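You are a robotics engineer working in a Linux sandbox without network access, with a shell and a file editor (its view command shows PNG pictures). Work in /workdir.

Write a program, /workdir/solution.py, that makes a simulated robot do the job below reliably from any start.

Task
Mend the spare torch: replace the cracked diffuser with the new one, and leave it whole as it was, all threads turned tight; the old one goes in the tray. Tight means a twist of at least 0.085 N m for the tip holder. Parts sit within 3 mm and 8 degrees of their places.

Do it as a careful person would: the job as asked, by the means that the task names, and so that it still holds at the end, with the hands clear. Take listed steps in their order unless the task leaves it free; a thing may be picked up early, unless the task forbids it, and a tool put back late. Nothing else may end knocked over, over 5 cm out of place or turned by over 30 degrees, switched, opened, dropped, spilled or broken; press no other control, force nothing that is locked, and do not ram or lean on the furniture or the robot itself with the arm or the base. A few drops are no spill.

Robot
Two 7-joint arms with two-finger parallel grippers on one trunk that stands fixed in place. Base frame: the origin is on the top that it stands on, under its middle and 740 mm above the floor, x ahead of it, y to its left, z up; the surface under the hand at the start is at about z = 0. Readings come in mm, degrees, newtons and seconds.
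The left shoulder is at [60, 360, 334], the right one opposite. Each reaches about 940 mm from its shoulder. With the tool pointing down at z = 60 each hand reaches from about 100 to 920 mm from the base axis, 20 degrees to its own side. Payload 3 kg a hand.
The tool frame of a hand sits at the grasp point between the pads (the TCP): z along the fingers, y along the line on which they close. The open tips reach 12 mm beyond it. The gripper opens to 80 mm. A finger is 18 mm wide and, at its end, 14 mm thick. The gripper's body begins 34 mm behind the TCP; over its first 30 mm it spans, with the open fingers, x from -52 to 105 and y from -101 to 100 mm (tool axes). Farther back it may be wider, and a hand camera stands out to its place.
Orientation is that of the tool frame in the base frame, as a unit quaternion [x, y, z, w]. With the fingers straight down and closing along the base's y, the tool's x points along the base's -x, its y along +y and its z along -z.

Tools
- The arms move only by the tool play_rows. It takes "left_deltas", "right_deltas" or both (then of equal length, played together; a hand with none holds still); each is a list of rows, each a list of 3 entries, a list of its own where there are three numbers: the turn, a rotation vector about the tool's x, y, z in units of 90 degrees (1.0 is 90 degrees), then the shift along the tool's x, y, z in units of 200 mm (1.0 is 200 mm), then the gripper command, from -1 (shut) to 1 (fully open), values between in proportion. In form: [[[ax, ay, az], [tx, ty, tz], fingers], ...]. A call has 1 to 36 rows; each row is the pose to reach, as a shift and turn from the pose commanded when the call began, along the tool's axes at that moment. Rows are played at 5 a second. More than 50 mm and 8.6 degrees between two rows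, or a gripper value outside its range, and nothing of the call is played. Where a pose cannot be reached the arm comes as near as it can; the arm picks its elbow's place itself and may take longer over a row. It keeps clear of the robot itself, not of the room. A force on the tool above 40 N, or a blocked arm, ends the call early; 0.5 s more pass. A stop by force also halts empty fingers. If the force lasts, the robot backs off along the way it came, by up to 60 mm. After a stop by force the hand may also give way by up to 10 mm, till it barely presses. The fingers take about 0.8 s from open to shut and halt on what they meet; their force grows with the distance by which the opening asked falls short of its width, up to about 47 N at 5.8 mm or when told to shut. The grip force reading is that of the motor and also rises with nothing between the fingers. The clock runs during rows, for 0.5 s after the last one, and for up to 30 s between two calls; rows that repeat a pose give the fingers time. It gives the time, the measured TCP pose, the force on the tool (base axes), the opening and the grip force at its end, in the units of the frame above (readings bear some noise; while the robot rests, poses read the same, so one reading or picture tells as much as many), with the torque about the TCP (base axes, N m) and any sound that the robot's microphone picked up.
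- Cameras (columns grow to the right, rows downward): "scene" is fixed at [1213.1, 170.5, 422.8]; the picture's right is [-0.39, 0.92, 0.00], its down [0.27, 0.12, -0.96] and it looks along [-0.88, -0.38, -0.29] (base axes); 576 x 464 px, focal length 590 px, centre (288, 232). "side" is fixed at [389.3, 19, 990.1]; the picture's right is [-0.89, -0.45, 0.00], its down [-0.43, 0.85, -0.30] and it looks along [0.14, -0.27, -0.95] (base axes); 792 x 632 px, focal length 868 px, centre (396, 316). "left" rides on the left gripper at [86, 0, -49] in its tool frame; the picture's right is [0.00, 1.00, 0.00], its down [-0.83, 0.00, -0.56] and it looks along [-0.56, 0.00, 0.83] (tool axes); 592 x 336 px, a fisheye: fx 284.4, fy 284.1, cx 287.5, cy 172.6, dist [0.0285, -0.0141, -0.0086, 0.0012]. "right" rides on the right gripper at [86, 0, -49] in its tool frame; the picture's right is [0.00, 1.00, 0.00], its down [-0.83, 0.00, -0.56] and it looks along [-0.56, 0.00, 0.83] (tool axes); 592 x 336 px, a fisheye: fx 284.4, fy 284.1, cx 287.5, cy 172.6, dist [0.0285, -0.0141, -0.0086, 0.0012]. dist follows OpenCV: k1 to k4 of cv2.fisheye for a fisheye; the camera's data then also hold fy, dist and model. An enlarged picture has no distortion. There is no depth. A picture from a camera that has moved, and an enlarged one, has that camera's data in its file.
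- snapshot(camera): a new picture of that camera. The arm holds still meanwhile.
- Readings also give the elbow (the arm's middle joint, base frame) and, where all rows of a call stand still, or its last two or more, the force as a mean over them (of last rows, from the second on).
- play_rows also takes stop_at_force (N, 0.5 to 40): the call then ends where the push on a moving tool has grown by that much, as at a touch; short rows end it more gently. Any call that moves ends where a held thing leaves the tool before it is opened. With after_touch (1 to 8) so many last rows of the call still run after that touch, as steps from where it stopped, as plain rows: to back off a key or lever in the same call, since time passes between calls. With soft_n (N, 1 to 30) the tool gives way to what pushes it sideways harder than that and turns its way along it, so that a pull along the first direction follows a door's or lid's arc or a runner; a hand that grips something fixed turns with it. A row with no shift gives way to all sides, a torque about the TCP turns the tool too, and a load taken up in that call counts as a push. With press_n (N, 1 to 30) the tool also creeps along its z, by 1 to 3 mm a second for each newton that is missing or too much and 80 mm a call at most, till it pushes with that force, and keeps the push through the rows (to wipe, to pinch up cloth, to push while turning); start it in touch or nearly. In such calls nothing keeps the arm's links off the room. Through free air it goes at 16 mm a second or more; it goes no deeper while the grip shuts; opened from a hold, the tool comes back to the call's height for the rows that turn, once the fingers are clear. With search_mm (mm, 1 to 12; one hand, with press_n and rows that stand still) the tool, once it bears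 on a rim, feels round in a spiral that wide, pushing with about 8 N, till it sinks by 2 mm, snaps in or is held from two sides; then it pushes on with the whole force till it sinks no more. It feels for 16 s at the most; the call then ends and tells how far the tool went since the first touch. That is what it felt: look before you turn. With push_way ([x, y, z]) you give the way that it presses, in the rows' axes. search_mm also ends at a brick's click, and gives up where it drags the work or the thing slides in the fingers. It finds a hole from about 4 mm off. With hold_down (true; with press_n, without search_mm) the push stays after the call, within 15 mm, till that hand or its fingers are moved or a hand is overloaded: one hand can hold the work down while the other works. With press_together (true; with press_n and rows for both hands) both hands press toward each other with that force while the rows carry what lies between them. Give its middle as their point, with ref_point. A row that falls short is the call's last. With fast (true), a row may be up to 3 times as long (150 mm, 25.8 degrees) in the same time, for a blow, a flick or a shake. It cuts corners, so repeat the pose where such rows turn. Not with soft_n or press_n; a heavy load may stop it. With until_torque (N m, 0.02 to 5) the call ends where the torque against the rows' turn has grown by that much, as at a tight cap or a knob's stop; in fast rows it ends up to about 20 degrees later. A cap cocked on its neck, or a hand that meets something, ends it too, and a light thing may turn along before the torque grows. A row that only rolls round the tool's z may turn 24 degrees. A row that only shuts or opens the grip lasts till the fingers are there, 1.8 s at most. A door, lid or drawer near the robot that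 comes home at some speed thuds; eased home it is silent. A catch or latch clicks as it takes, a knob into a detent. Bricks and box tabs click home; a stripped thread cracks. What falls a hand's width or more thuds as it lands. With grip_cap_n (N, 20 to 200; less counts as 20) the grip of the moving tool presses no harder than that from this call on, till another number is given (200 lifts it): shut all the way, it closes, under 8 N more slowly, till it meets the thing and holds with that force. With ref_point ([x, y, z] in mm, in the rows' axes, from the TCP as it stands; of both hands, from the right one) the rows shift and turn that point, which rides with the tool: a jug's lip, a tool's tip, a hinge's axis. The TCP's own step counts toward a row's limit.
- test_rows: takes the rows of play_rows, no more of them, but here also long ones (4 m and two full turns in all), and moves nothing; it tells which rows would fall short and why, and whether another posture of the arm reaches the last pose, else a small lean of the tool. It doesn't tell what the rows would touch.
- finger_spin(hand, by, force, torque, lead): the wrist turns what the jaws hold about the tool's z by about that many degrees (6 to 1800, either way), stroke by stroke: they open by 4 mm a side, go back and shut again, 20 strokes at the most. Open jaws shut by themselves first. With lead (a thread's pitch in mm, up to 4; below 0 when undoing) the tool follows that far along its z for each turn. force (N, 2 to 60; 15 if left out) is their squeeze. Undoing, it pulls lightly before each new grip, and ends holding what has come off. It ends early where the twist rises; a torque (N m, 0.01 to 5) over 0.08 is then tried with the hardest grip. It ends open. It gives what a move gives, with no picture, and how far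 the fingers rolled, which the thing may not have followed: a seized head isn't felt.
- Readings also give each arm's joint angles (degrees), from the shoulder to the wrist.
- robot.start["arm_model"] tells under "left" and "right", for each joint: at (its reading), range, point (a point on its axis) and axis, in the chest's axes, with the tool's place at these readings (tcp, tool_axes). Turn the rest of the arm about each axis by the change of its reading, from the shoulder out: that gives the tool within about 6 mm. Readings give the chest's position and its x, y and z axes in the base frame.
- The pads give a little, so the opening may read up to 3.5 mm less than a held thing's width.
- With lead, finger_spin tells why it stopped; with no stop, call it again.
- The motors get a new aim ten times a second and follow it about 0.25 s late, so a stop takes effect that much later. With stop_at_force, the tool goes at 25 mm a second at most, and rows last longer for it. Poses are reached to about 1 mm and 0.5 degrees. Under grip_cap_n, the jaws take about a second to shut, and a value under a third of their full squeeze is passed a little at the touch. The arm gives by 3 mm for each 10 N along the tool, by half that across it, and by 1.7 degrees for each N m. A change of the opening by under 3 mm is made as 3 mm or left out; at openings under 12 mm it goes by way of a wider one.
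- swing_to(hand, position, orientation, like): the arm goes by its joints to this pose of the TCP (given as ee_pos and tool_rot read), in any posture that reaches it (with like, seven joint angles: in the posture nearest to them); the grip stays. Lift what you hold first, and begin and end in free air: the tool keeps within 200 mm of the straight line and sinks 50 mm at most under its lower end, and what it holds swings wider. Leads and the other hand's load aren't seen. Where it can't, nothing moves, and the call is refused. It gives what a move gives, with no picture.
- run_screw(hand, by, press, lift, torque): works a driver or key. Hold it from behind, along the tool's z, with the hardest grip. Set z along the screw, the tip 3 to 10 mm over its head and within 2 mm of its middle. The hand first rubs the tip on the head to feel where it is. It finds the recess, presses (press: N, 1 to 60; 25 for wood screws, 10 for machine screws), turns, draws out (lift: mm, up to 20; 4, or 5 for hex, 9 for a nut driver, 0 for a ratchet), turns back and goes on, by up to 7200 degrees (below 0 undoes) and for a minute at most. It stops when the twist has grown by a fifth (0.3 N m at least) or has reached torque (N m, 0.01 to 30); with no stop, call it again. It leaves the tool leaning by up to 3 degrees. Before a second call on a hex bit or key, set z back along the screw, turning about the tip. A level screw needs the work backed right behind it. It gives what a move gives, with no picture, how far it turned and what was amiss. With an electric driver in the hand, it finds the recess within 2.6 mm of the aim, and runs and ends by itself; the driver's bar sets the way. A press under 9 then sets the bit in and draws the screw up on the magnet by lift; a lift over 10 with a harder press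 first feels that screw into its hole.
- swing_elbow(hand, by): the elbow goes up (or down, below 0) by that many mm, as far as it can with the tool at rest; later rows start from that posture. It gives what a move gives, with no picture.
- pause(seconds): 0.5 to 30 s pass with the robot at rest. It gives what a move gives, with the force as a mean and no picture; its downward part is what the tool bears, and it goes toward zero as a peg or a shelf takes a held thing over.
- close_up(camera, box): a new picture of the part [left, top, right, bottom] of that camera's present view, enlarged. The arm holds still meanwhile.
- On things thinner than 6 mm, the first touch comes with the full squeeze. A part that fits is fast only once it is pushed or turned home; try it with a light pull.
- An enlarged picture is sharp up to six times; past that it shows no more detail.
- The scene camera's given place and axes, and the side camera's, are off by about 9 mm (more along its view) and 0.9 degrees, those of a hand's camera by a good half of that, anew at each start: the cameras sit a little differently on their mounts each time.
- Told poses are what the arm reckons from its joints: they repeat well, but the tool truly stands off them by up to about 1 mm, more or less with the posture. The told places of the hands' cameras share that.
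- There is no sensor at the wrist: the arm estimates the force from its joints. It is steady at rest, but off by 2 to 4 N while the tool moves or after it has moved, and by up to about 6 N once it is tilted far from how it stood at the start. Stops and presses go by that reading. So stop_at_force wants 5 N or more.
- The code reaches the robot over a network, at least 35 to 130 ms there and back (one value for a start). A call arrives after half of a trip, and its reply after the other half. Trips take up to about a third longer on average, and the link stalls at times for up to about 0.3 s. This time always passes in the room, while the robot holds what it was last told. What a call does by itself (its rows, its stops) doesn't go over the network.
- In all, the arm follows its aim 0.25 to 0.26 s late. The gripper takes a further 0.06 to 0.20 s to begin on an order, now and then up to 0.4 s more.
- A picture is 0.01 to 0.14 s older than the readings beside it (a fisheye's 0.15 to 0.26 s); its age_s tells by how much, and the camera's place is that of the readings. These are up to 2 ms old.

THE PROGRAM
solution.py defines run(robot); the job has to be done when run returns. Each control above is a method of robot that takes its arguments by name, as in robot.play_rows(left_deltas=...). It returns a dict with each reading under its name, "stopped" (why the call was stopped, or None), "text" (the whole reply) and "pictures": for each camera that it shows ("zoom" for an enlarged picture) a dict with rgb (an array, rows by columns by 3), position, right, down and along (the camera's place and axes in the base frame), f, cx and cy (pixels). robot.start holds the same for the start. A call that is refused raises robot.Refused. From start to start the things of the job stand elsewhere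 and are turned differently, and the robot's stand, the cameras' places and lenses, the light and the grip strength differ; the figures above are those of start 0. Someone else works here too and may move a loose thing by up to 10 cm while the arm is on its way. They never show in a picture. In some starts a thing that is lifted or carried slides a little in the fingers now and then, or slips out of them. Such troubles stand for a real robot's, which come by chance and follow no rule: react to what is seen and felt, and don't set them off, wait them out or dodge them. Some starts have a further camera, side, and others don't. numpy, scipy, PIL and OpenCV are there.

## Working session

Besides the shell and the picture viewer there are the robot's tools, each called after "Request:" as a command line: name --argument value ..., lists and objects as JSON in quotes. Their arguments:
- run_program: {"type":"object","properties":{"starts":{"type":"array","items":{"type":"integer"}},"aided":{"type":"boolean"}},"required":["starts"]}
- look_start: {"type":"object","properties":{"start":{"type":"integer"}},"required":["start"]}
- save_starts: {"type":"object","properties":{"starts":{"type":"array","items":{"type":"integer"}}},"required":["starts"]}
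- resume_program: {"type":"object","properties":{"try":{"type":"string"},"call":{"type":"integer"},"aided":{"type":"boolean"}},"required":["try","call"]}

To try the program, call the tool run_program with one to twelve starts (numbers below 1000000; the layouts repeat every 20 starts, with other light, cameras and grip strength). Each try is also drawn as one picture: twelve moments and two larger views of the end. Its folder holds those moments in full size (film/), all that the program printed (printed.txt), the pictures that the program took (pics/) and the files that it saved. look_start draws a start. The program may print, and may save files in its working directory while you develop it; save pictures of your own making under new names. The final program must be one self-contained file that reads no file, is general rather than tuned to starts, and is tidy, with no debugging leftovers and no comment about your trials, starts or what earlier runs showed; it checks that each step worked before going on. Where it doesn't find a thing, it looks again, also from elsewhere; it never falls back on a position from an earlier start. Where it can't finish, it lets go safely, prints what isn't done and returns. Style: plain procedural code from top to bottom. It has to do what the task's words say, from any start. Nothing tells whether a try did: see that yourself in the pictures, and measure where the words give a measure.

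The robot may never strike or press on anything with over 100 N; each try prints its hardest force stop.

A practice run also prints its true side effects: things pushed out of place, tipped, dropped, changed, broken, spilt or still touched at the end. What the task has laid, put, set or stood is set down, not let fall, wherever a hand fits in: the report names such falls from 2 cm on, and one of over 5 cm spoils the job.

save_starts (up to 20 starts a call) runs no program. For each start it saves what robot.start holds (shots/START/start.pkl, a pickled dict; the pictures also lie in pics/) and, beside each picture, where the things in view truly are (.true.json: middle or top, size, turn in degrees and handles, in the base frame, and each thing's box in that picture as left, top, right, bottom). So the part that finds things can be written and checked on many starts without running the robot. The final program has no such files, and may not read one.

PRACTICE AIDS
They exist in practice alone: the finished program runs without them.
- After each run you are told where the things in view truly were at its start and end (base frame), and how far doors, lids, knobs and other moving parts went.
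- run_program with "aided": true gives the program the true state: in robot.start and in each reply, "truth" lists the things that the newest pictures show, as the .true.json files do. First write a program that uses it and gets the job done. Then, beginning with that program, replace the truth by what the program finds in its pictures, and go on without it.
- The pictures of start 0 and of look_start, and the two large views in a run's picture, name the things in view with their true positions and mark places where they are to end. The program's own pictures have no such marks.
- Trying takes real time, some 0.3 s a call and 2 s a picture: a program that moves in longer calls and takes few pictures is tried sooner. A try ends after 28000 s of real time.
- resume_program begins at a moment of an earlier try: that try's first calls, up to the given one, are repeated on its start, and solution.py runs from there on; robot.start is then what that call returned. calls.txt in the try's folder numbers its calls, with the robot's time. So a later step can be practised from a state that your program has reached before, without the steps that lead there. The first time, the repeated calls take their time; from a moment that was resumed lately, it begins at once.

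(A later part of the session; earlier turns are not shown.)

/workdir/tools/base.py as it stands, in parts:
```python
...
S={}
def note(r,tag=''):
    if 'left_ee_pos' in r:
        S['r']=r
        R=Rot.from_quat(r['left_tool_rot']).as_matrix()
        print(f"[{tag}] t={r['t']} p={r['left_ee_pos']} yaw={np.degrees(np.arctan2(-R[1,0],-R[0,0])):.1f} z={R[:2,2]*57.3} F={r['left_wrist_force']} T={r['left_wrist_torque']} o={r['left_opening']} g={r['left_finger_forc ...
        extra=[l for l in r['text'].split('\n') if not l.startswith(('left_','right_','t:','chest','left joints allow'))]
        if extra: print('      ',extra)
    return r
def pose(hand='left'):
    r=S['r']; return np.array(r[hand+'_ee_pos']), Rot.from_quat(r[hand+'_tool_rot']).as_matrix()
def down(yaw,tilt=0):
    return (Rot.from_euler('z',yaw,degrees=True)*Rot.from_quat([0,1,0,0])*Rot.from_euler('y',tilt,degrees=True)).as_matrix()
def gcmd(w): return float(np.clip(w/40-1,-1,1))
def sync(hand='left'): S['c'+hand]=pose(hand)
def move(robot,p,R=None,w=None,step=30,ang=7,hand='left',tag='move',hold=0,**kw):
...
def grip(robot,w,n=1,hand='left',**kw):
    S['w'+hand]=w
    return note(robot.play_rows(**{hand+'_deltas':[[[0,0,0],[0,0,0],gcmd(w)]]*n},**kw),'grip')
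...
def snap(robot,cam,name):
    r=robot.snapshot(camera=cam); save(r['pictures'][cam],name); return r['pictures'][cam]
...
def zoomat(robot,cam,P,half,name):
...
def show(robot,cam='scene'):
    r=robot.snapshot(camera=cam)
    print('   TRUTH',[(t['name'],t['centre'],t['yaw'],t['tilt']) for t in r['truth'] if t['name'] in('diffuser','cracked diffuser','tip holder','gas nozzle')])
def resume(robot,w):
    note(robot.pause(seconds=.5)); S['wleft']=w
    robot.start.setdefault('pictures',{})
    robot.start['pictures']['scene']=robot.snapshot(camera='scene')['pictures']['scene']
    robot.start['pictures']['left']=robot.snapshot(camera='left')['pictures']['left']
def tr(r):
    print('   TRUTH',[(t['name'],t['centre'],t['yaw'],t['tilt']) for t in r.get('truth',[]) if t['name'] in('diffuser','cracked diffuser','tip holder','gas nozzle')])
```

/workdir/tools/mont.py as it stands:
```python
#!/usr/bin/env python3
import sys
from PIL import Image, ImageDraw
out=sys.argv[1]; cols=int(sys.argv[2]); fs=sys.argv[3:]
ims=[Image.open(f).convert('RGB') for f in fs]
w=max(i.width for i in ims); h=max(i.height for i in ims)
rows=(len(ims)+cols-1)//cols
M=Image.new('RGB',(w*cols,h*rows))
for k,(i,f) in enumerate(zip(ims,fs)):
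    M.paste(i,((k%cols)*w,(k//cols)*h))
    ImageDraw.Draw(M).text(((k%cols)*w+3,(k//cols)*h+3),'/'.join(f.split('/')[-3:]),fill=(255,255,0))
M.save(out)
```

View /tmp/m.png

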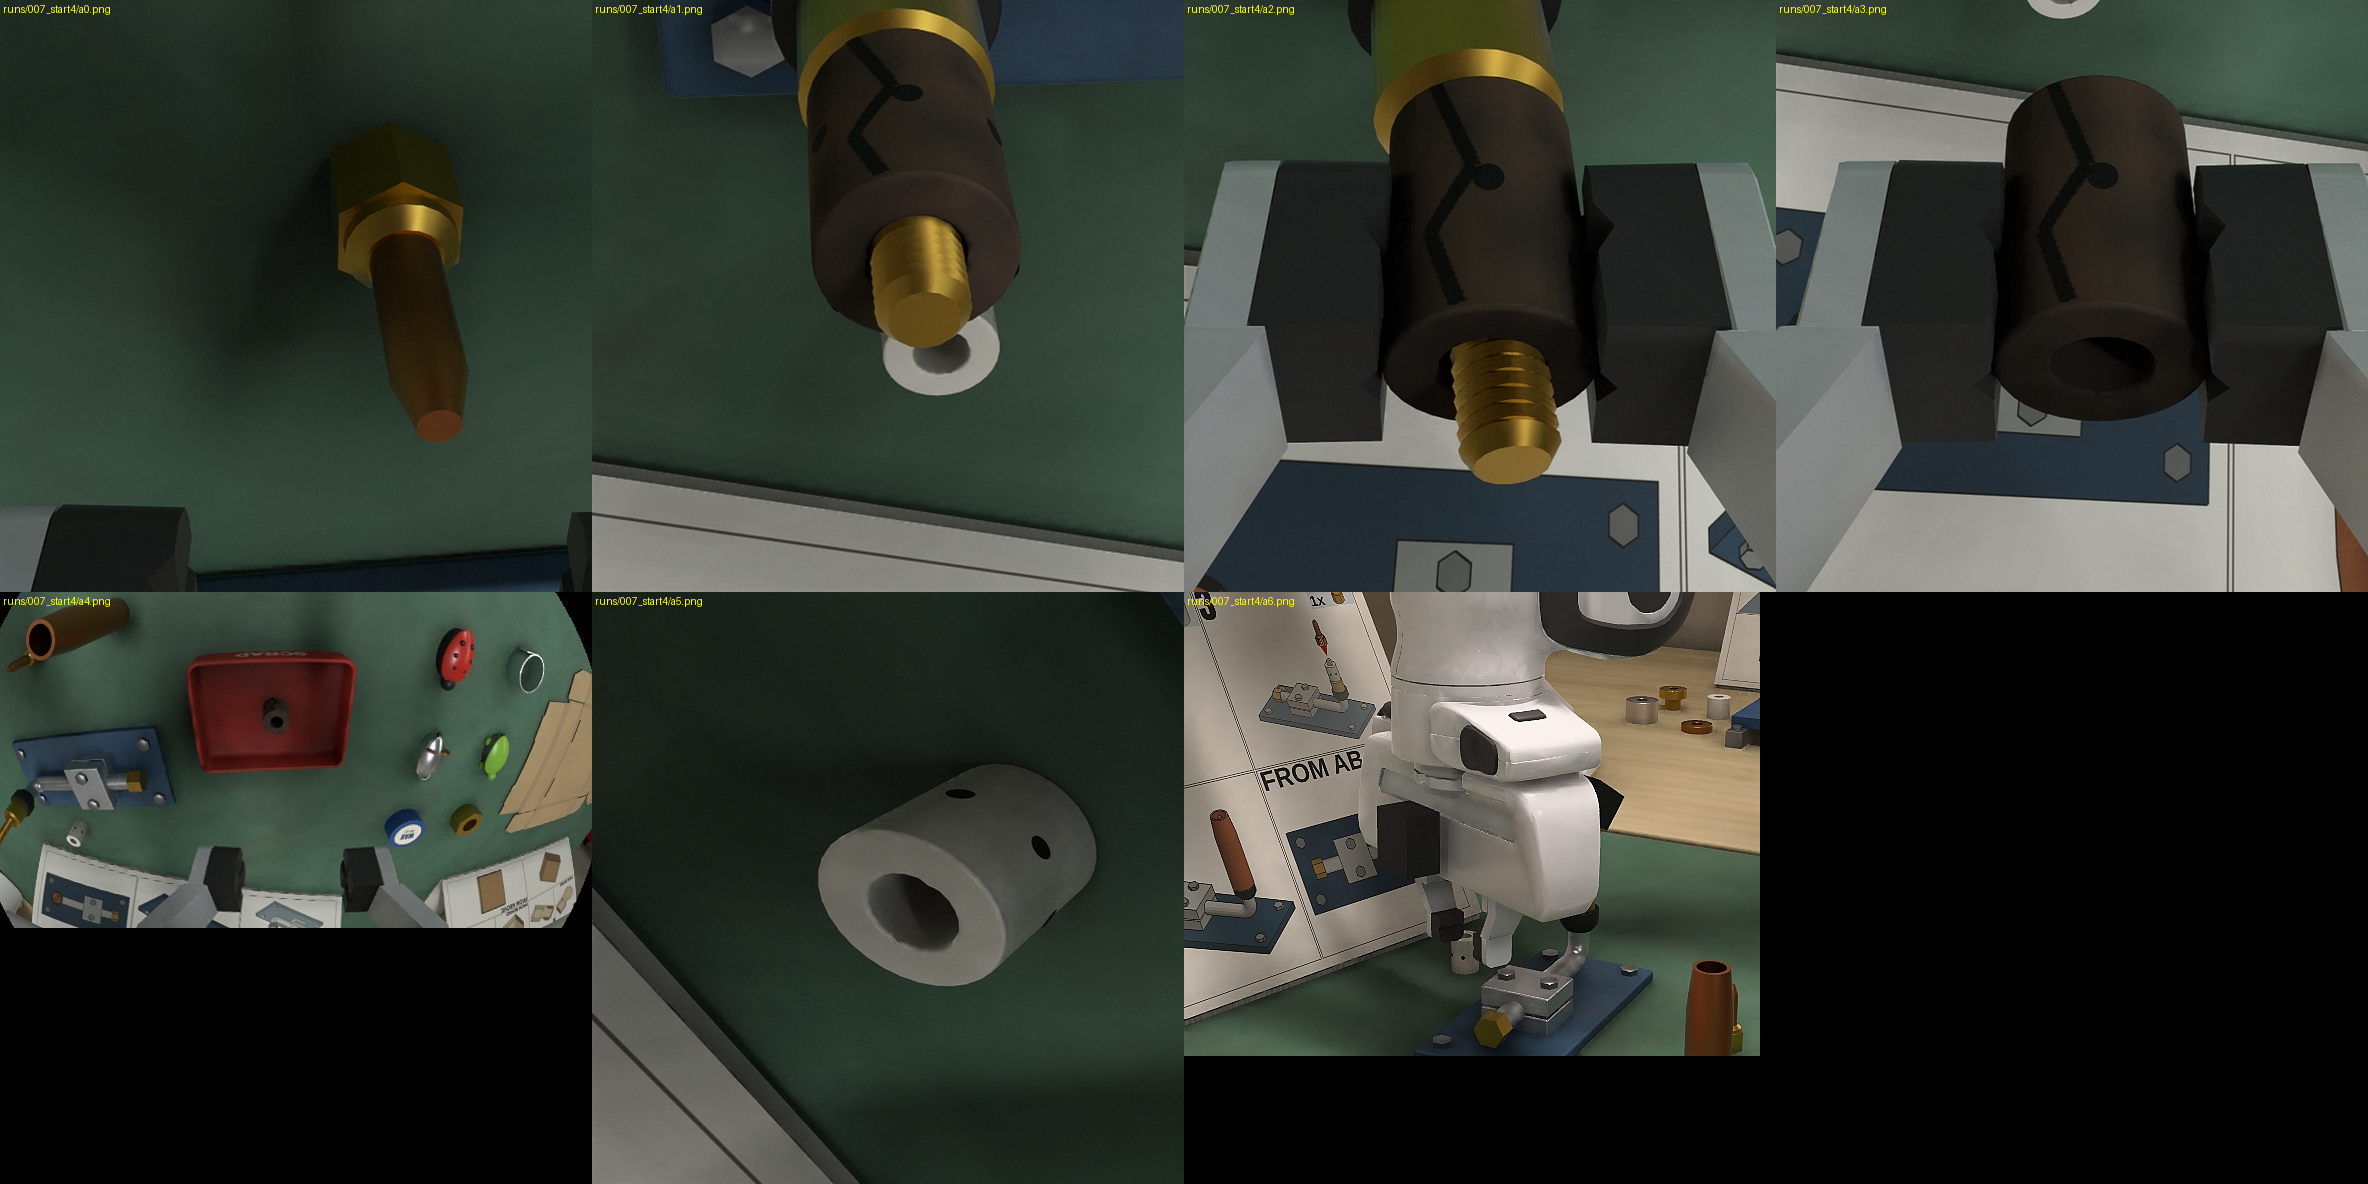

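```bash
cd /workdir; sed -i "s/'chest','left joints allow'/'chest','left joints allow','stops so far','stopped in','right joints allow'/; s/stop={r\['stopped'\]}/stop={str(r['stopped'])[:90]}/" tools/base.py; sed -n 94,101p runs/007_start4/calls.txt; cat > /tmp/e.py <<'EOF'
def fine(robot,p,R=None,tol=0.3):
    p=np.array(p,float)
    for i in range(4):
        e=p-pose()[0]
        if np.linalg.norm(e[:2])<tol and abs(e[2])<0.6: break
        move(robot,S['cleft'][0]+e*0.8,R,tag='fine')
def run(robot):
    resume(robot,35)
    T=np.array([425,-90.]); H=np.array([465,25.]); D=np.array([435,-167.]); Y=np.array([655,-40.])
    move(robot,[330,-400,480],down(0),hand='right'); print(S['r']['right_ee_pos'],S['r']['right_joint angles'])
    move(robot,[*D,180],down(17))
    move(robot,[*D,120],down(17))
    snap(robot,'scene','a0')
    move(robot,[*D,120],down(50))
    snap(robot,'left','a1')
    move(robot,[*D,60],down(50),step=10,stop_at_force=8)
    zoomat(robot,'scene',[*D,100],150,'a2')
    move(robot,[*D,21],down(50),step=10,stop_at_force=8)
    fine(robot,[*D,21])
    zoomat(robot,'left',[*D,15],25,'a3')
    zoomat(robot,'scene',[*D,100],150,'a4')
    grip(robot,0,grip_cap_n=30)
    zoomat(robot,'left',[*D,15],25,'a5')
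    move(robot,[*D,150]); show(robot,'left')
    move(robot,[*T,150],down(-90))
    move(robot,[*T,130])
    fine(robot,[*T,130])
    zoomat(robot,'left',[*T,115],25,'a6')
    zoomat(robot,'scene',[*T,110],35,'a7')
EOF
cat tools/base.py /tmp/e.py > solution.py
```

```text
94 233.9 s play_rows
95 236.4 s play_rows
96 237.4 s play_rows
97 239.0 s play_rows
98 239.1 s snapshot
99 239.2 s snapshot
100 242.0 s play_rows
101 247.0 s play_rows
```

Request:
resume_program --try "runs/007_start4" --call 99 --aided true

```text
start 4: the program ran to its end; ended at 271 s after 27 calls; force stops 0; side effects: gas diffuser is still touched; picture: runs/008_start4/film.png
truly, at the start (base frame, mm): diffuser middle [435.0, -167.0, 12.0], turned -71.0 degrees; tip holder middle [425.0, -90.0, 116.0], turned -180.0 degrees; gas nozzle middle [425.0, -90.0, 96.0], turned -180.0 degrees; scrap tray top [655.0, -40.0, 4.0], turned -180.0 degrees; leaflet middle [522.0, -354.0, 133.0], turned 163.0 degrees; tray middle [655.0, -40.0, 12.0], turned -180.0 degrees; ladybird middle [799.0, 7.0, 10.0], turned -100.0 degrees
truly, at the end (base frame, mm): diffuser middle [426.0, -90.0, 121.0], turned 149.0 degrees; tip holder middle [447.0, -12.0, 6.0], turned 121.0 degrees; gas nozzle middle [545.0, 39.0, 42.0], turned -179.0 degrees; cracked diffuser middle [656.0, -41.0, 16.0], turned 180.0 degrees; scrap tray top [655.0, -40.0, 4.0], turned -180.0 degrees; tray middle [655.0, -40.0, 12.0], turned -180.0 degrees; leaflet middle [522.0, -354.0, 133.0], turned 163.0 degrees; mouse middle [802.0, -89.0, 11.0], turned -95.0 degrees; wax tin middle [800.0, -180.0, 10.0], turned -180.0 degrees; ladybird middle [799.0, 7.0, 10.0], turned -100.0 degrees
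top=None
[move[ 330. -400.  480.]] t=244.2 p=[654.3, -39.6, 149.6] yaw=-89.3 z=[ 5.51 -0.77] F=[-1.1, -0.6, -1.0] T=[-0.02, -0.14, -0.02] o=34.6 g=0.0 stop=None
[329.4, -399.8, 479.3] [-0.1, -52.2, -5.1, 140.4, -3.9, 91.6, -3.4]
[move[ 435. -167.  180.]] t=248.2 p=[435.0, -167.3, 180.0] yaw=17.1 z=[-0.13  0.1 ] F=[0.8, 0.1, 1.0] T=[-0.07, 0.02, -0.03] o=34.6 g=0.0 stop=None
[move[ 435. -167.  120.]] t=249.4 p=[435.3, -167.3, 119.8] yaw=17.1 z=[-0.13  0.1 ] F=[-1.4, 0.3, 0.8] T=[-0.02, -0.11, -0.02] o=34.6 g=0.1 stop=None
[move[ 435. -167.  120.]] t=251.2 p=[434.4, -167.5, 119.7] yaw=50.3 z=[0.16 0.2 ] F=[-1.4, 0.5, 0.3] T=[-0.08, -0.08, 0.0] o=34.6 g=0.1 stop=None
[move[ 435. -167.   60.]] t=254.5 p=[435.1, -167.1, 59.9] yaw=50.1 z=[0.26 0.25] F=[-1.5, -0.5, 1.9] T=[0.02, -0.22, 0.01] o=34.6 g=0.0 stop=None
[move[ 435. -167.   21.]] t=256.9 p=[435.7, -167.2, 20.7] yaw=50.2 z=[0.16 0.2 ] F=[-1.7, 0.9, 3.5] T=[-0.07, -0.17, 0.05] o=34.6 g=0.1 stop=None
[fine[ 434.44 -166.84   21.24]] t=257.7 p=[434.1, -166.8, 20.6] yaw=50.2 z=[0.16 0.2 ] F=[0.4, 2.4, 1.6] T=[-0.26, 0.03, 0.06] o=34.6 g=0.0 stop=None
[fine[ 435.16 -167.     21.56]] t=258.5 p=[435.6, -167.3, 20.8] yaw=50.1 z=[0.26 0.25] F=[-2.8, 1.8, 0.8] T=[-0.23, -0.32, 0.05] o=34.6 g=0.0 stop=None
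[fine[ 434.68 -166.76   21.72]] t=259.3 p=[435.6, -167.3, 21.5] yaw=50.1 z=[0.26 0.25] F=[-1.8, 1.8, 0.8] T=[-0.25, -0.28, 0.01] o=34.6 g=0.0 stop=None
[fine[ 434.2  -166.52   21.32]] t=260.1 p=[434.0, -166.9, 21.9] yaw=50.1 z=[0.26 0.25] F=[-0.7, -1.1, 2.8] T=[0.15, -0.14, 0.06] o=34.6 g=0.0 stop=None
[grip] t=262.4 p=[434.1, -166.8, 21.9] yaw=50.1 z=[0.26 0.25] F=[-0.6, -0.9, 2.7] T=[0.12, -0.13, 0.07] o=17.4 g=28.5 stop=None
[move[ 435. -167.  150.]] t=264.3 p=[434.7, -167.3, 150.3] yaw=50.1 z=[0.16 0.2 ] F=[-2.0, -0.4, -2.0] T=[0.04, -0.29, -0.05] o=17.4 g=28.6 stop=None
   TRUTH [('diffuser', [435.0, -167.0, 141.0], -71.0, 0), ('tip holder', [447.0, -12.0, 6.0], 121.0, 98), ('gas nozzle', [545.0, 39.0, 42.0], -179.0, 0), ('cracked diffuser', [656.0, -41.0, 16.0], 180.0, 0)]
[move[425. -90. 150.]] t=269.2 p=[424.4, -90.4, 150.3] yaw=-89.7 z=[0.16 0.  ] F=[-2.9, 0.1, -2.7] T=[0.05, -0.27, -0.03] o=17.4 g=28.2 stop=None
[move[425. -90. 130.]] t=270.0 p=[425.3, -90.3, 130.3] yaw=-90.0 z=[0.08 0.08] F=[-1.7, 0.4, 2.6] T=[-0.08, -0.12, -0.02] o=17.4 g=28.4 stop=None
[fine[424.76 -89.76 129.76]] t=270.8 p=[425.2, -90.1, 130.2] yaw=-90.0 z=[0.   0.16] F=[-2.7, 1.1, 1.4] T=[-0.21, -0.17, 0.02] o=17.4 g=28.0 stop=None
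```

```bash
cd /workdir; d=runs/008_start4; python3 tools/mont.py /tmp/m.png 4 $d/a?.png; tail -1 $d/calls.txt; head -8 $d/printed.txt | cut -c1-200
```

```text
126 271.3 s close_up
[] t=241.6 p=[654.3, -39.6, 149.6] yaw=-89.3 z=[ 5.51 -0.77] F=[-1.8, -0.4, -0.2] T=[-0.04, -0.18, -0.02] o=34.6 g=0.1 stop=None
[move[ 330. -400.  480.]] t=244.2 p=[654.3, -39.6, 149.6] yaw=-89.3 z=[ 5.51 -0.77] F=[-1.1, -0.6, -1.0] T=[-0.02, -0.14, -0.02] o=34.6 g=0.0 stop=None
[329.4, -399.8, 479.3] [-0.1, -52.2, -5.1, 140.4, -3.9, 91.6, -3.4]
[move[ 435. -167.  180.]] t=248.2 p=[435.0, -167.3, 180.0] yaw=17.1 z=[-0.13  0.1 ] F=[0.8, 0.1, 1.0] T=[-0.07, 0.02, -0.03] o=34.6 g=0.0 stop=None
[move[ 435. -167.  120.]] t=249.4 p=[435.3, -167.3, 119.8] yaw=17.1 z=[-0.13  0.1 ] F=[-1.4, 0.3, 0.8] T=[-0.02, -0.11, -0.02] o=34.6 g=0.1 stop=None
[move[ 435. -167.  120.]] t=251.2 p=[434.4, -167.5, 119.7] yaw=50.3 z=[0.16 0.2 ] F=[-1.4, 0.5, 0.3] T=[-0.08, -0.08, 0.0] o=34.6 g=0.1 stop=None
[move[ 435. -167.   60.]] t=254.5 p=[435.1, -167.1, 59.9] yaw=50.1 z=[0.26 0.25] F=[-1.5, -0.5, 1.9] T=[0.02, -0.22, 0.01] o=34.6 g=0.0 stop=None
[move[ 435. -167.   21.]] t=256.9 p=[435.7, -167.2, 20.7] yaw=50.2 z=[0.16 0.2 ] F=[-1.7, 0.9, 3.5] T=[-0.07, -0.17, 0.05] o=34.6 g=0.1 stop=None
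```

View /tmp/m.png

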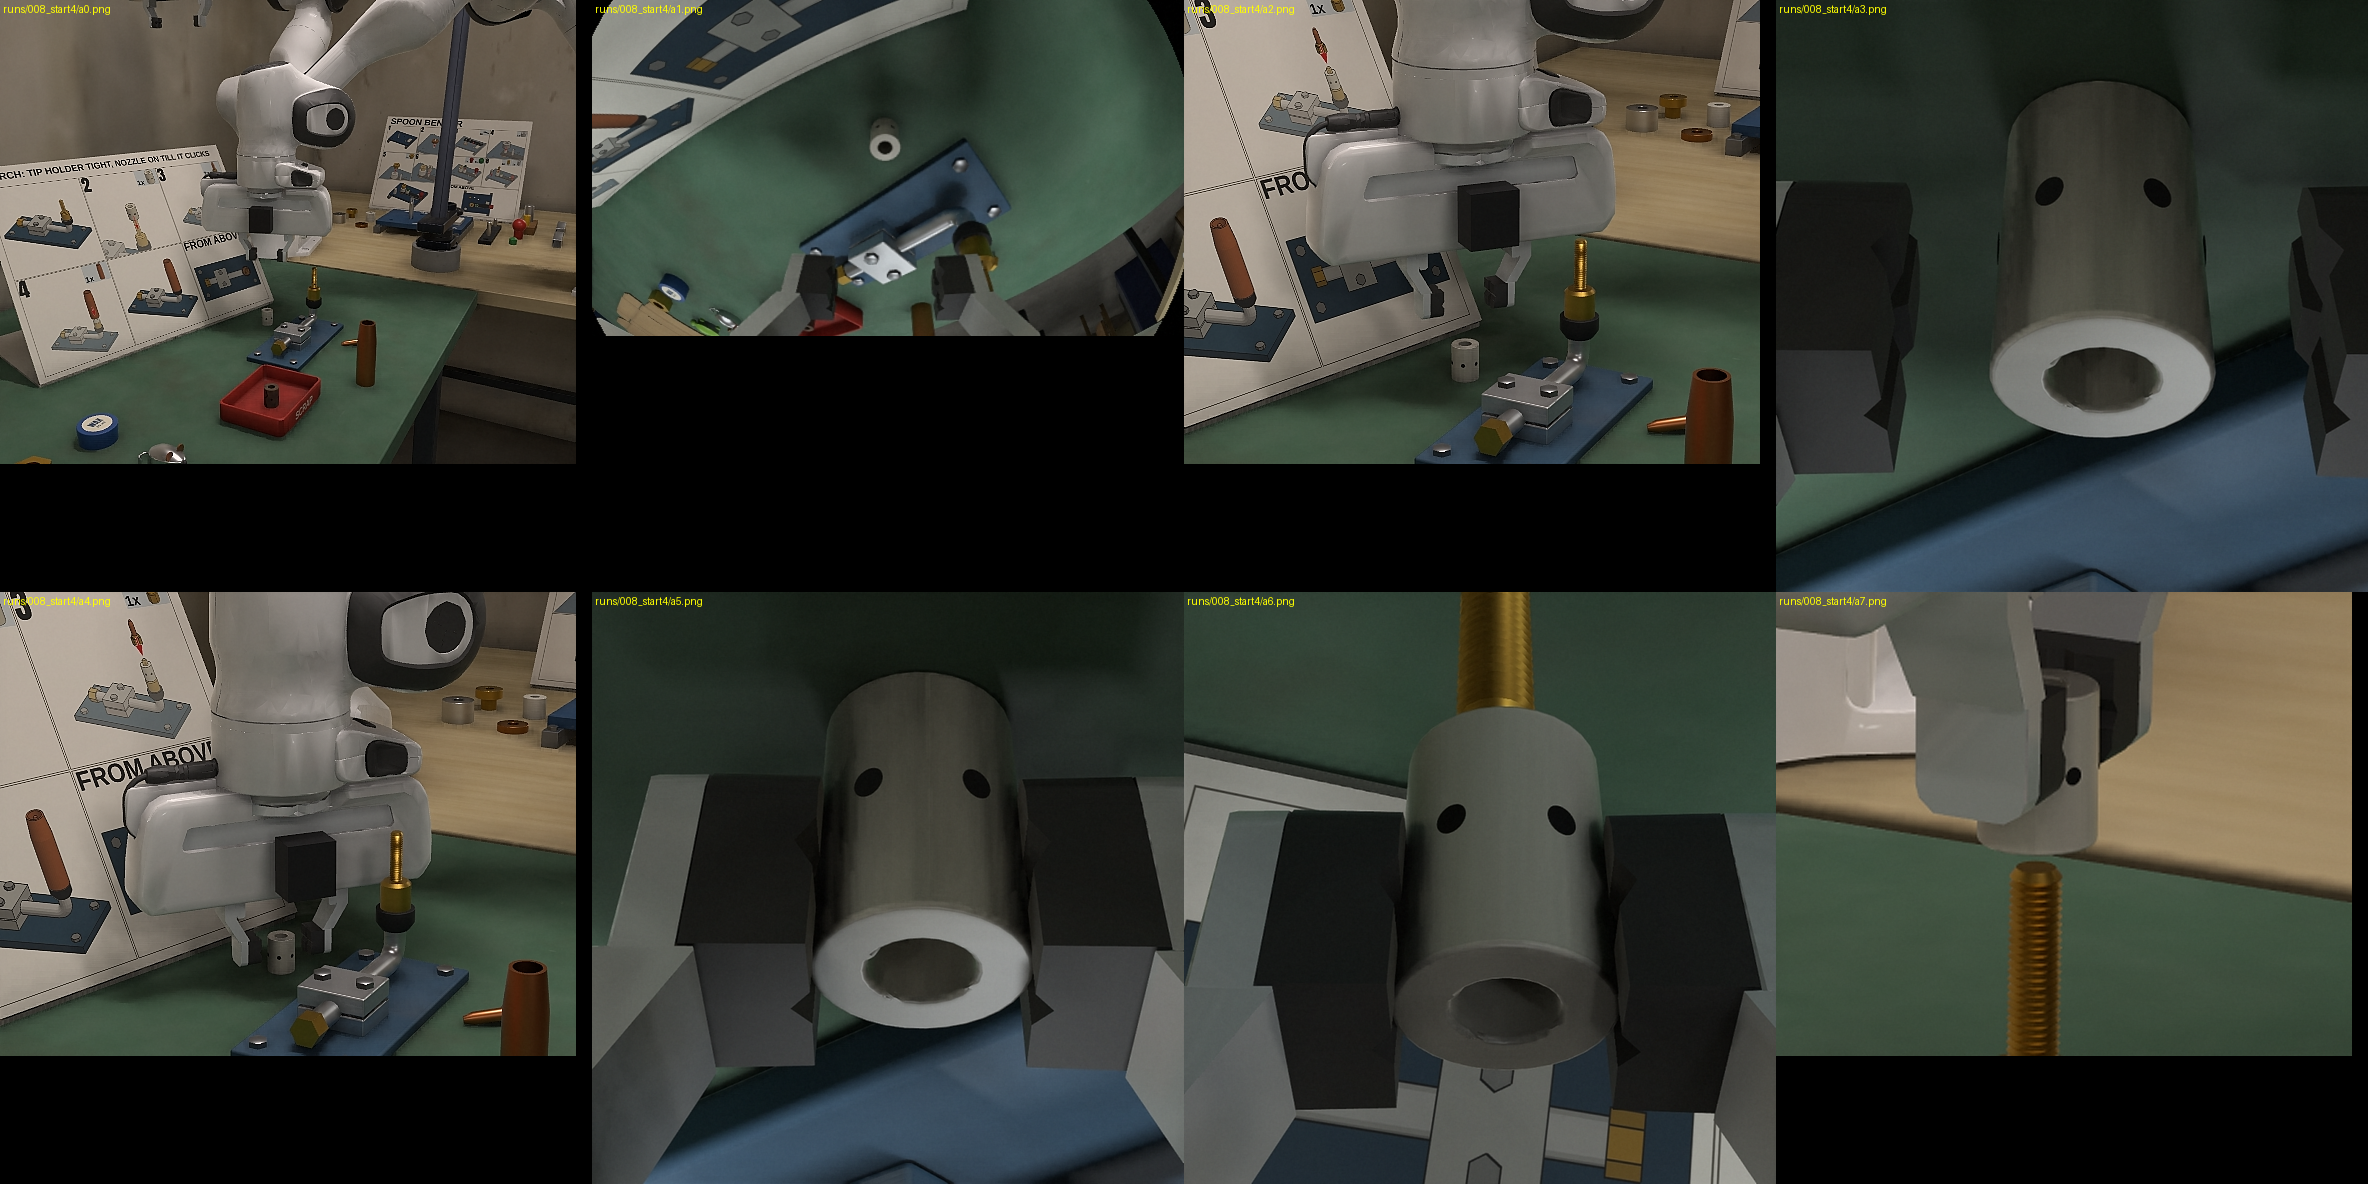

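```bash
cd /workdir; cat >> tools/base.py <<'EOF'
def fine(robot,p,R=None,tol=0.4):
    p=np.array(p,float)
    for i in range(4):
        e=p-pose()[0]
        if np.linalg.norm(e[:2])<tol and abs(e[2])<0.8: break
        move(robot,S['cleft'][0]+e*0.7,R,tag='fine')
def still(robot,n,**kw):
    r=note(robot.play_rows(left_deltas=[[[0,0,0],[0,0,0],gcmd(S['wleft'])]]*n,**kw),'still'); sync(); return r
EOF
cat > /tmp/e.py <<'EOF'
def run(robot):
    resume(robot,0)
    T=np.array([425,-90.])
    for off in ([0,0],[0,1.2],[0,-1.5],[1.5,0],[0,2.5]):
        print('---',off)
        move(robot,[*(T+off),131],down(-90))
        move(robot,[*(T+off),112],step=2,stop_at_force=8)
        tr(S['r'])
        if S['r']['stopped']:
            still(robot,3,press_n=8,search_mm=4)
            tr(S['r'])
        move(robot,[*pose()[0][:2],131],down(-90),step=5)
    move(robot,[*T,131],down(-90))
    move(robot,[*T,85],step=3,stop_at_force=8)
    grip(robot,30)
    move(robot,[*T,140]); show(robot,'left')
    zoomat(robot,'left',[*T,95],25,'a6')
EOF
cat tools/base.py /tmp/e.py > solution.py
```

```text
(no output)
```

Request:
resume_program --try "runs/008_start4" --call 126 --aided true

```text
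start 4: the program ran to its end; ended at 318 s after 27 calls; force stops 0; side effects: none; picture: runs/009_start4/film.png
truly, at the start (base frame, mm): diffuser middle [435.0, -167.0, 12.0], turned -71.0 degrees; tip holder middle [425.0, -90.0, 116.0], turned -180.0 degrees; gas nozzle middle [425.0, -90.0, 96.0], turned -180.0 degrees; scrap tray top [655.0, -40.0, 4.0], turned -180.0 degrees; leaflet middle [522.0, -354.0, 133.0], turned 163.0 degrees; tray middle [655.0, -40.0, 12.0], turned -180.0 degrees; ladybird middle [799.0, 7.0, 10.0], turned -100.0 degrees
truly, at the end (base frame, mm): diffuser middle [426.0, -90.0, 84.0], turned 136.0 degrees; tip holder middle [447.0, -12.0, 6.0], turned 121.0 degrees; gas nozzle middle [545.0, 39.0, 42.0], turned -179.0 degrees; cracked diffuser middle [656.0, -41.0, 16.0], turned 180.0 degrees; scrap tray top [655.0, -40.0, 4.0], turned -180.0 degrees; tray middle [655.0, -40.0, 12.0], turned -180.0 degrees; leaflet middle [522.0, -354.0, 133.0], turned 163.0 degrees; mouse middle [802.0, -89.0, 11.0], turned -95.0 degrees; wax tin middle [800.0, -180.0, 10.0], turned -180.0 degrees; ladybird middle [799.0, 7.0, 10.0], turned -100.0 degrees
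ch: [-1.1, -0.3, -31.9]']
   TRUTH [('diffuser', [426.0, -90.0, 84.0], 136.0, 0), ('tip holder', [447.0, -12.0, 6.0], 121.0, 98), ('gas nozzle', [545.0, 39.0, 42.0], -179.0, 0), ('cracked diffuser', [656.0, -41.0, 16.0], 180.0, 0)]
[move[425.1 -90.3 131. ]] t=300.6 p=[424.5, -90.4, 131.4] yaw=-90.2 z=[ 0.08 -0.08] F=[-1.4, 0.7, -1.9] T=[-0.11, -0.19, -0.06] o=16.9 g=26.5 stop=None
--- [0, 2.5]
[move[425.  -87.5 131. ]] t=301.4 p=[424.5, -87.3, 130.8] yaw=-90.2 z=[ 0.08 -0.08] F=[-2.2, -0.3, -0.1] T=[-0.06, -0.34, -0.01] o=16.9 g=26.7 stop=None
[move[425.  -87.5 112. ]] t=303.2 p=[425.5, -88.0, 125.4] yaw=-90.2 z=[ 0.08 -0.08] F=[-3.0, 1.9, -0.7] T=[-0.16, -0.34, -0.01] o=16.9 g=26.3 stop=stopped in row 6 (left hand): the force on the tool changed by as much as was asked; the c
   TRUTH [('diffuser', [426.0, -88.0, 116.0], 136.0, 0), ('tip holder', [447.0, -12.0, 6.0], 121.0, 98), ('gas nozzle', [545.0, 39.0, 42.0], -179.0, 0), ('cracked diffuser', [656.0, -41.0, 16.0], 180.0, 0)]
[still] t=309.3 p=[425.0, -90.2, 93.6] yaw=-90.2 z=[0.08 0.24] F=[-3.2, -1.7, 1.3] T=[0.05, -0.33, 0.08] o=16.9 g=26.3 stop=stopped in row 3 (left hand): it sank and bears again, or is held from two sides; the comm
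       ['the left tool went since the first touch: [-0.4, -2.2, -32.0]']
   TRUTH [('diffuser', [425.0, -90.0, 84.0], 136.0, 0), ('tip holder', [447.0, -12.0, 6.0], 121.0, 98), ('gas nozzle', [545.0, 39.0, 42.0], -179.0, 0), ('cracked diffuser', [656.0, -41.0, 16.0], 180.0, 0)]
[move[425.  -90.2 131. ]] t=311.5 p=[424.8, -90.1, 130.6] yaw=-90.2 z=[0.08 0.08] F=[-1.6, 0.4, -1.5] T=[-0.04, -0.08, -0.09] o=16.9 g=26.7 stop=None
[move[425. -90. 131.]] t=312.3 p=[424.7, -90.0, 130.6] yaw=-90.2 z=[ 0.32 -0.32] F=[-2.7, -0.3, -1.2] T=[0.04, -0.12, -0.06] o=16.9 g=26.6 stop=None
[move[425. -90.  85.]] t=315.9 p=[425.1, -90.3, 93.5] yaw=-90.2 z=[ 0.32 -0.32] F=[-1.4, 1.1, 2.0] T=[-0.2, -0.14, 0.02] o=16.9 g=27.3 stop=stopped in row 15 (left hand): the force on the tool changed by as much as was asked; the 
[grip] t=316.9 p=[425.1, -90.3, 93.4] yaw=-90.2 z=[ 0.32 -0.32] F=[-1.1, 1.1, 1.7] T=[-0.19, -0.18, 0.01] o=30.0 g=0.0 stop=None
[move[425. -90. 140.]] t=317.9 p=[425.2, -89.9, 140.1] yaw=-90.1 z=[ 0.24 -0.41] F=[0.7, -1.3, -0.8] T=[0.13, 0.05, -0.09] o=30.0 g=0.1 stop=None
   TRUTH [('diffuser', [426.0, -90.0, 84.0], 136.0, 0), ('tip holder', [447.0, -12.0, 6.0], 121.0, 98), ('gas nozzle', [545.0, 39.0, 42.0], -179.0, 0), ('cracked diffuser', [656.0, -41.0, 16.0], 180.0, 0)]
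```

```bash
cd /workdir; d=runs/009_start4; tail -1 $d/calls.txt; cat $d/printed.txt | cut -c1-250 | sed "s/('tip holder.*//"
```

```text
153 318.1 s close_up
[] t=272.4 p=[425.2, -90.2, 130.0] yaw=-90.0 z=[0.   0.16] F=[-2.6, 1.2, 1.5] T=[-0.22, -0.16, 0.03] o=17.4 g=28.7 stop=None
--- [0, 0]
[move[425. -90. 131.]] t=273.4 p=[425.2, -90.2, 130.0] yaw=-90.0 z=[0.   0.16] F=[-2.6, 1.3, 1.4] T=[-0.23, -0.17, 0.02] o=17.4 g=28.6 stop=None
[move[425. -90. 112.]] t=276.0 p=[424.5, -89.9, 111.4] yaw=-90.0 z=[0.   0.16] F=[-2.7, 0.3, 3.4] T=[-0.16, -0.26, 0.02] o=17.4 g=28.4 stop=None
   TRUTH [('diffuser', [425.0, -89.0, 102.0], 149.0, 1), 
[move[424.5 -89.9 131. ]] t=277.4 p=[424.4, -89.8, 130.8] yaw=-90.0 z=[0.   0.16] F=[-2.0, 0.7, -1.6] T=[-0.19, -0.27, -0.16] o=17.4 g=28.4 stop=None
--- [0, 1.2]
[move[425.  -88.8 131. ]] t=278.2 p=[425.0, -88.5, 130.4] yaw=-90.0 z=[0.   0.16] F=[-1.6, -0.1, 0.0] T=[-0.06, -0.26, -0.05] o=17.4 g=28.5 stop=None
[move[425.  -88.8 112. ]] t=280.0 p=[424.8, -89.0, 125.6] yaw=-90.0 z=[0.   0.16] F=[-2.4, 0.8, 1.8] T=[-0.02, -0.14, 0.0] o=17.4 g=28.4 stop=stopped in row 5 (left hand): the force on the tool changed by as much as was asked; the c
   TRUTH [('diffuser', [425.0, -88.0, 116.0], 149.0, 1), 
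[still] t=284.0 p=[425.2, -90.3, 93.5] yaw=-90.2 z=[0. 0.] F=[-1.8, 0.5, 2.0] T=[-0.05, -0.16, 0.09] o=17.4 g=28.5 stop=stopped in row 3 (left hand): it sank and bears again, or is held from two sides; the comm
       ['the left tool went since the first touch: [0.1, -0.9, -32.0]']
   TRUTH [('diffuser', [426.0, -89.0, 84.0], 149.0, 0), 
[move[425.2 -90.3 131. ]] t=286.2 p=[424.9, -90.1, 131.0] yaw=-90.2 z=[ 0.16 -0.  ] F=[-1.6, 0.7, -2.0] T=[-0.08, -0.14, -0.17] o=17.4 g=27.7 stop=None
--- [0, -1.5]
[move[425.  -91.5 131. ]] t=286.9 p=[424.5, -91.6, 130.7] yaw=-90.2 z=[ 0.16 -0.  ] F=[-0.4, 1.2, -1.4] T=[-0.14, -0.08, -0.08] o=17.4 g=28.6 stop=None
[move[425.  -91.5 112. ]] t=289.5 p=[424.6, -91.3, 111.5] yaw=-90.2 z=[0. 0.] F=[-0.3, 0.8, 1.3] T=[-0.16, 0.05, 0.05] o=17.4 g=28.4 stop=None
   TRUTH [('diffuser', [425.0, -90.0, 102.0], 149.0, 0), 
[move[424.6 -91.3 131. ]] t=290.9 p=[424.6, -91.5, 131.1] yaw=-90.2 z=[ 0.16 -0.  ] F=[-2.6, 0.5, -1.0] T=[0.02, -0.27, -0.12] o=17.4 g=28.2 stop=None
--- [1.5, 0]
[move[426.5 -90.  131. ]] t=291.7 p=[426.0, -89.6, 130.5] yaw=-90.0 z=[0.16 0.  ] F=[-2.9, -2.1, -0.4] T=[0.15, -0.31, 0.0] o=17.4 g=29.2 stop=None
[move[426.5 -90.  112. ]] t=293.4 p=[425.9, -90.1, 125.6] yaw=-90.2 z=[ 0.16 -0.  ] F=[-1.3, 0.1, 0.7] T=[-0.03, -0.29, 0.05] o=17.4 g=28.7 stop=stopped in row 6 (left hand): the force on the tool changed by as much as was asked; the c
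   TRUTH [('diffuser', [427.0, -89.0, 116.0], 149.0, 0), 
[still] t=298.4 p=[425.1, -90.3, 93.5] yaw=-89.6 z=[0.16 0.  ] F=[-3.4, 0.7, 0.5] T=[-0.01, -0.33, 0.0] o=16.9 g=27.0 stop=stopped in row 3 (left hand): it sank and bears again, or is held from two sides; the comm
       ['the left tool went since the first touch: [-1.1, -0.3, -31.9]']
   TRUTH [('diffuser', [426.0, -90.0, 84.0], 136.0, 0), 
[move[425.1 -90.3 131. ]] t=300.6 p=[424.5, -90.4, 131.4] yaw=-90.2 z=[ 0.08 -0.08] F=[-1.4, 0.7, -1.9] T=[-0.11, -0.19, -0.06] o=16.9 g=26.5 stop=None
--- [0, 2.5]
[move[425.  -87.5 131. ]] t=301.4 p=[424.5, -87.3, 130.8] yaw=-90.2 z=[ 0.08 -0.08] F=[-2.2, -0.3, -0.1] T=[-0.06, -0.34, -0.01] o=16.9 g=26.7 stop=None
[move[425.  -87.5 112. ]] t=303.2 p=[425.5, -88.0, 125.4] yaw=-90.2 z=[ 0.08 -0.08] F=[-3.0, 1.9, -0.7] T=[-0.16, -0.34, -0.01] o=16.9 g=26.3 stop=stopped in row 6 (left hand): the force on the tool changed by as much as was asked; the c
   TRUTH [('diffuser', [426.0, -88.0, 116.0], 136.0, 0), 
[still] t=309.3 p=[425.0, -90.2, 93.6] yaw=-90.2 z=[0.08 0.24] F=[-3.2, -1.7, 1.3] T=[0.05, -0.33, 0.08] o=16.9 g=26.3 stop=stopped in row 3 (left hand): it sank and bears again, or is held from two sides; the comm
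       ['the left tool went since the first touch: [-0.4, -2.2, -32.0]']
   TRUTH [('diffuser', [425.0, -90.0, 84.0], 136.0, 0), 
[move[425.  -90.2 131. ]] t=311.5 p=[424.8, -90.1, 130.6] yaw=-90.2 z=[0.08 0.08] F=[-1.6, 0.4, -1.5] T=[-0.04, -0.08, -0.09] o=16.9 g=26.7 stop=None
[move[425. -90. 131.]] t=312.3 p=[424.7, -90.0, 130.6] yaw=-90.2 z=[ 0.32 -0.32] F=[-2.7, -0.3, -1.2] T=[0.04, -0.12, -0.06] o=16.9 g=26.6 stop=None
[move[425. -90.  85.]] t=315.9 p=[425.1, -90.3, 93.5] yaw=-90.2 z=[ 0.32 -0.32] F=[-1.4, 1.1, 2.0] T=[-0.2, -0.14, 0.02] o=16.9 g=27.3 stop=stopped in row 15 (left hand): the force on the tool changed by as much as was asked; the 
[grip] t=316.9 p=[425.1, -90.3, 93.4] yaw=-90.2 z=[ 0.32 -0.32] F=[-1.1, 1.1, 1.7] T=[-0.19, -0.18, 0.01] o=30.0 g=0.0 stop=None
[move[425. -90. 140.]] t=317.9 p=[425.2, -89.9, 140.1] yaw=-90.1 z=[ 0.24 -0.41] F=[0.7, -1.3, -0.8] T=[0.13, 0.05, -0.09] o=30.0 g=0.1 stop=None
   TRUTH [('diffuser', [426.0, -90.0, 84.0], 136.0, 0), 
```

```bash
cd /workdir; cat > /tmp/e.py <<'EOF'
def boxpts(x0,x1,y0,y1,z,s=12):
    xs=np.linspace(x0,x1,int((x1-x0)/s)+2); ys=np.linspace(y0,y1,int((y1-y0)/s)+2)
    return [(x,y,z) for x in xs for y in ys]
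HAND=np.array(boxpts(-26,26,-101,101,-34)+boxpts(-33,33,-103,103,-65)+boxpts(-52,-26,-17,17,-34)+boxpts(62,105,-22,22,-34)+boxpts(26,62,-8,8,-60)+boxpts(-9,9,-35,35,12,6))
def posts(tr,skip):
    P=[]
    for t in tr.values():
        n=t['name']
        if n==skip or n=='scrap tray': continue
        c=np.array(t['centre']); 
        if n=='leaflet':
            Rz=Rot.from_euler('z',t['yaw']+180,degrees=True).as_matrix()[:2,:2]
            for a in np.linspace(-210,210,43):
                for b in np.linspace(0,1,20):
                    P.append([*(c[:2]+Rz@[a,96-134*b]),5,265*b+10])
        elif n=='tray':
            for x,y,z in boxpts(-55,55,-42,42,0): P.append([c[0]+x,c[1]+y,3,24])
        else: P.append([c[0],c[1],max(t['size'][:2])/2,t['foot_top_z'][1]])
    T=S['T']
    P.append([*T,13,72]);P.append([*T,4,105])
    for x,y,z in boxpts(-30,120,-35,35,0): P.append([T[0]+x,T[1]+y,3,12])
    for x,y,z in boxpts(0,110,-20,20,0): P.append([T[0]+x,T[1]+y,3,38])
    return np.array(P)
def clearance(P,p,yaw):
    h=HAND@down(yaw).T+p
    P=P[np.linalg.norm(P[:,:2]-p[:2],axis=1)<170]
    d=np.linalg.norm(h[:,None,:2]-P[None,:,:2],axis=2)-P[None,:,2]
    dz=h[:,None,2]-P[None,:,3]
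    return np.where(dz>0,np.hypot(np.maximum(d,0),dz*2),d).min() if len(P) else 99
def bestyaw(P,p,yaws=np.arange(-210,91,15)):
    sc=[min(clearance(P,np.array(p),y),25)-abs(y+90)*0.03 for y in yaws]
    k=int(np.argmax(sc)); return yaws[k],sc[k]
W={}
def upd(r):
    for t in r.get('truth',[]):
        if t['name'] in W and 'centre' in t and t['name'] not in S.get('held',()) and np.linalg.norm(np.array(t['centre'])-W[t['name']]['centre'])>4: print('   MOVED',t['name'],W[t['name']]['centre'],t['centre'],t['tilt'])
        W[t['name']]=t
    return r
def look(robot): upd(robot.snapshot(camera='left'))
def inhand(robot,name,tag):
    upd(robot.snapshot(camera='left'))
    p,R=pose(); t=W[name]
    print('   INHAND',tag,name,R.T@(np.array(t['centre'])-p),t['tilt'],'o',S['r']['left_opening'])
def pick(robot,name,zg,cap,yaws=None):
    for i in range(4):
        c=np.array(W[name]['centre'][:2])
        yaw,sc=bestyaw(posts(W,name),[*c,zg]) if yaws is None else bestyaw(posts(W,name),[*c,zg],yaws)
        print('PICK',name,c,yaw,sc)
        move(robot,[*pose()[0][:2],max(pose()[0][2],165)])
        move(robot,[*c,165],down(yaw),40); look(robot)
        if np.linalg.norm(c-W[name]['centre'][:2])>1.5: continue
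        move(robot,[*c,zg+50]); look(robot)
        if np.linalg.norm(c-W[name]['centre'][:2])>1.5: continue
        move(robot,[*c,zg],step=5,stop_at_force=8); look(robot)
        if np.linalg.norm(c-W[name]['centre'][:2])>1.5: continue
        break
    grip(robot,0,grip_cap_n=cap); S['held']=[name]
    inhand(robot,name,'grip')
def spot(name,zg,others):
    T=S['T']; P=posts(W,name); best=None
    for dx in range(-140,150,20):
        for dy in range(60,141,20):
            c=T+[dx,dy]
            if min(np.linalg.norm(c-W[o]['centre'][:2]) for o in others)<(125 if name=='gas nozzle' else 70): continue
            sc=min(clearance(P,np.array([*c,zg]),-90),25)-0.05*np.hypot(dx,dy-90)
            if best is None or sc>best[0]: best=(sc,c)
    print('SPOT',name,best); return best[1]
def put(robot,name,c,zg,zt):
    move(robot,[*pose()[0][:2],zt],step=10)
    inhand(robot,name,'lifted')
    move(robot,[*c,zt],down(-90))
    move(robot,[*c,zg+15])
    inhand(robot,name,'carried')
    move(robot,[*c,zg-8],step=2,stop_at_force=6)
    grip(robot,42); look(robot); S['held']=[]
    move(robot,[*c,165]); look(robot); print('   PUT',W[name])
def run(robot):
    note(robot.start); upd(robot.start)
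    move(robot,[330,-400,480],down(0),hand='right')
    T=S['T']=np.array(W['gas nozzle']['centre'][:2])
    move(robot,[*T,300],down(-90)); look(robot)
    move(robot,[*T,165],down(-90),42); look(robot)
    move(robot,[*T,113],step=5,stop_at_force=8)
    grip(robot,0,grip_cap_n=200); S['held']=['gas nozzle']
    inhand(robot,'gas nozzle','grip')
    put(robot,'gas nozzle',spot('gas nozzle',59,['diffuser']),59,205)
    move(robot,[*T,165],w=28)
    move(robot,[*T,110.5],step=5,stop_at_force=8); S['held']=['tip holder']
    for i in range(3):
        r=note(robot.finger_spin(hand='left',by=-1800,force=30,lead=-1.25),'spin'); sync()
        if r['stopped']: break
    S['wleft']=0
    move(robot,[*T,135],step=3,grip_cap_n=200)
    put(robot,'tip holder',spot('tip holder',14,['diffuser','gas nozzle']),14,140)
    move(robot,[*T,165],w=32); look(robot)
    move(robot,[*T,93],step=5,stop_at_force=8)
    grip(robot,0,grip_cap_n=30); S['held']=['cracked diffuser']
    inhand(robot,'cracked diffuser','grip')
    put(robot,'cracked diffuser',np.array(W['scrap tray']['top'][:2]),25,140)
    pick(robot,'diffuser',21,30)
    move(robot,[*pose()[0][:2],140],step=10); inhand(robot,'diffuser','lifted')
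    move(robot,[*T,140],down(-90)); inhand(robot,'diffuser','carried')
    move(robot,[*T,130])
    move(robot,[*T,85],step=2,stop_at_force=7)
    if pose()[0][2]>100: still(robot,3,press_n=8,search_mm=4)
    grip(robot,32); look(robot); S['held']=[]
    move(robot,[*T,165]); print('   PUT',W['diffuser'])
    y0=(W['tip holder']['yaw']+90+30)%60-30
    pick(robot,'tip holder',14,200,np.arange(y0-210,y0+91,60))
    move(robot,[*pose()[0][:2],135],step=10); inhand(robot,'tip holder','lifted')
    move(robot,[*T,135],down(-90)); inhand(robot,'tip holder','carried')
    move(robot,[*T,124])
    print('CHECKPOINT')
    move(robot,[*T,110],step=1.5,stop_at_force=6)
    still(robot,3,press_n=6,search_mm=3); inhand(robot,'tip holder','on stud'); print(W['tip holder'])
    for i in range(3):
        r=note(robot.finger_spin(hand='left',by=1800,force=30,lead=1.25,torque=0.15),'spin'); sync(); look(robot); print(W['tip holder'])
        if r['stopped']: break
    S['wleft']=30; S['held']=[]
    move(robot,[*T,165],w=30)
    pick(robot,'gas nozzle',59,200)
    move(robot,[*pose()[0][:2],205],step=10); inhand(robot,'gas nozzle','lifted')
    move(robot,[*T,205],down(-90)); inhand(robot,'gas nozzle','carried')
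    move(robot,[*T,100],step=3,stop_at_force=8)
    still(robot,3,press_n=15,search_mm=3); inhand(robot,'gas nozzle','on'); print(W['gas nozzle'])
    grip(robot,42); S['held']=[]
    move(robot,[*T,200]); look(robot); print(W['gas nozzle'])
EOF
cp /tmp/e.py tools/aided1.py; cat tools/base.py /tmp/e.py > solution.py
```

```text
(no output)
```

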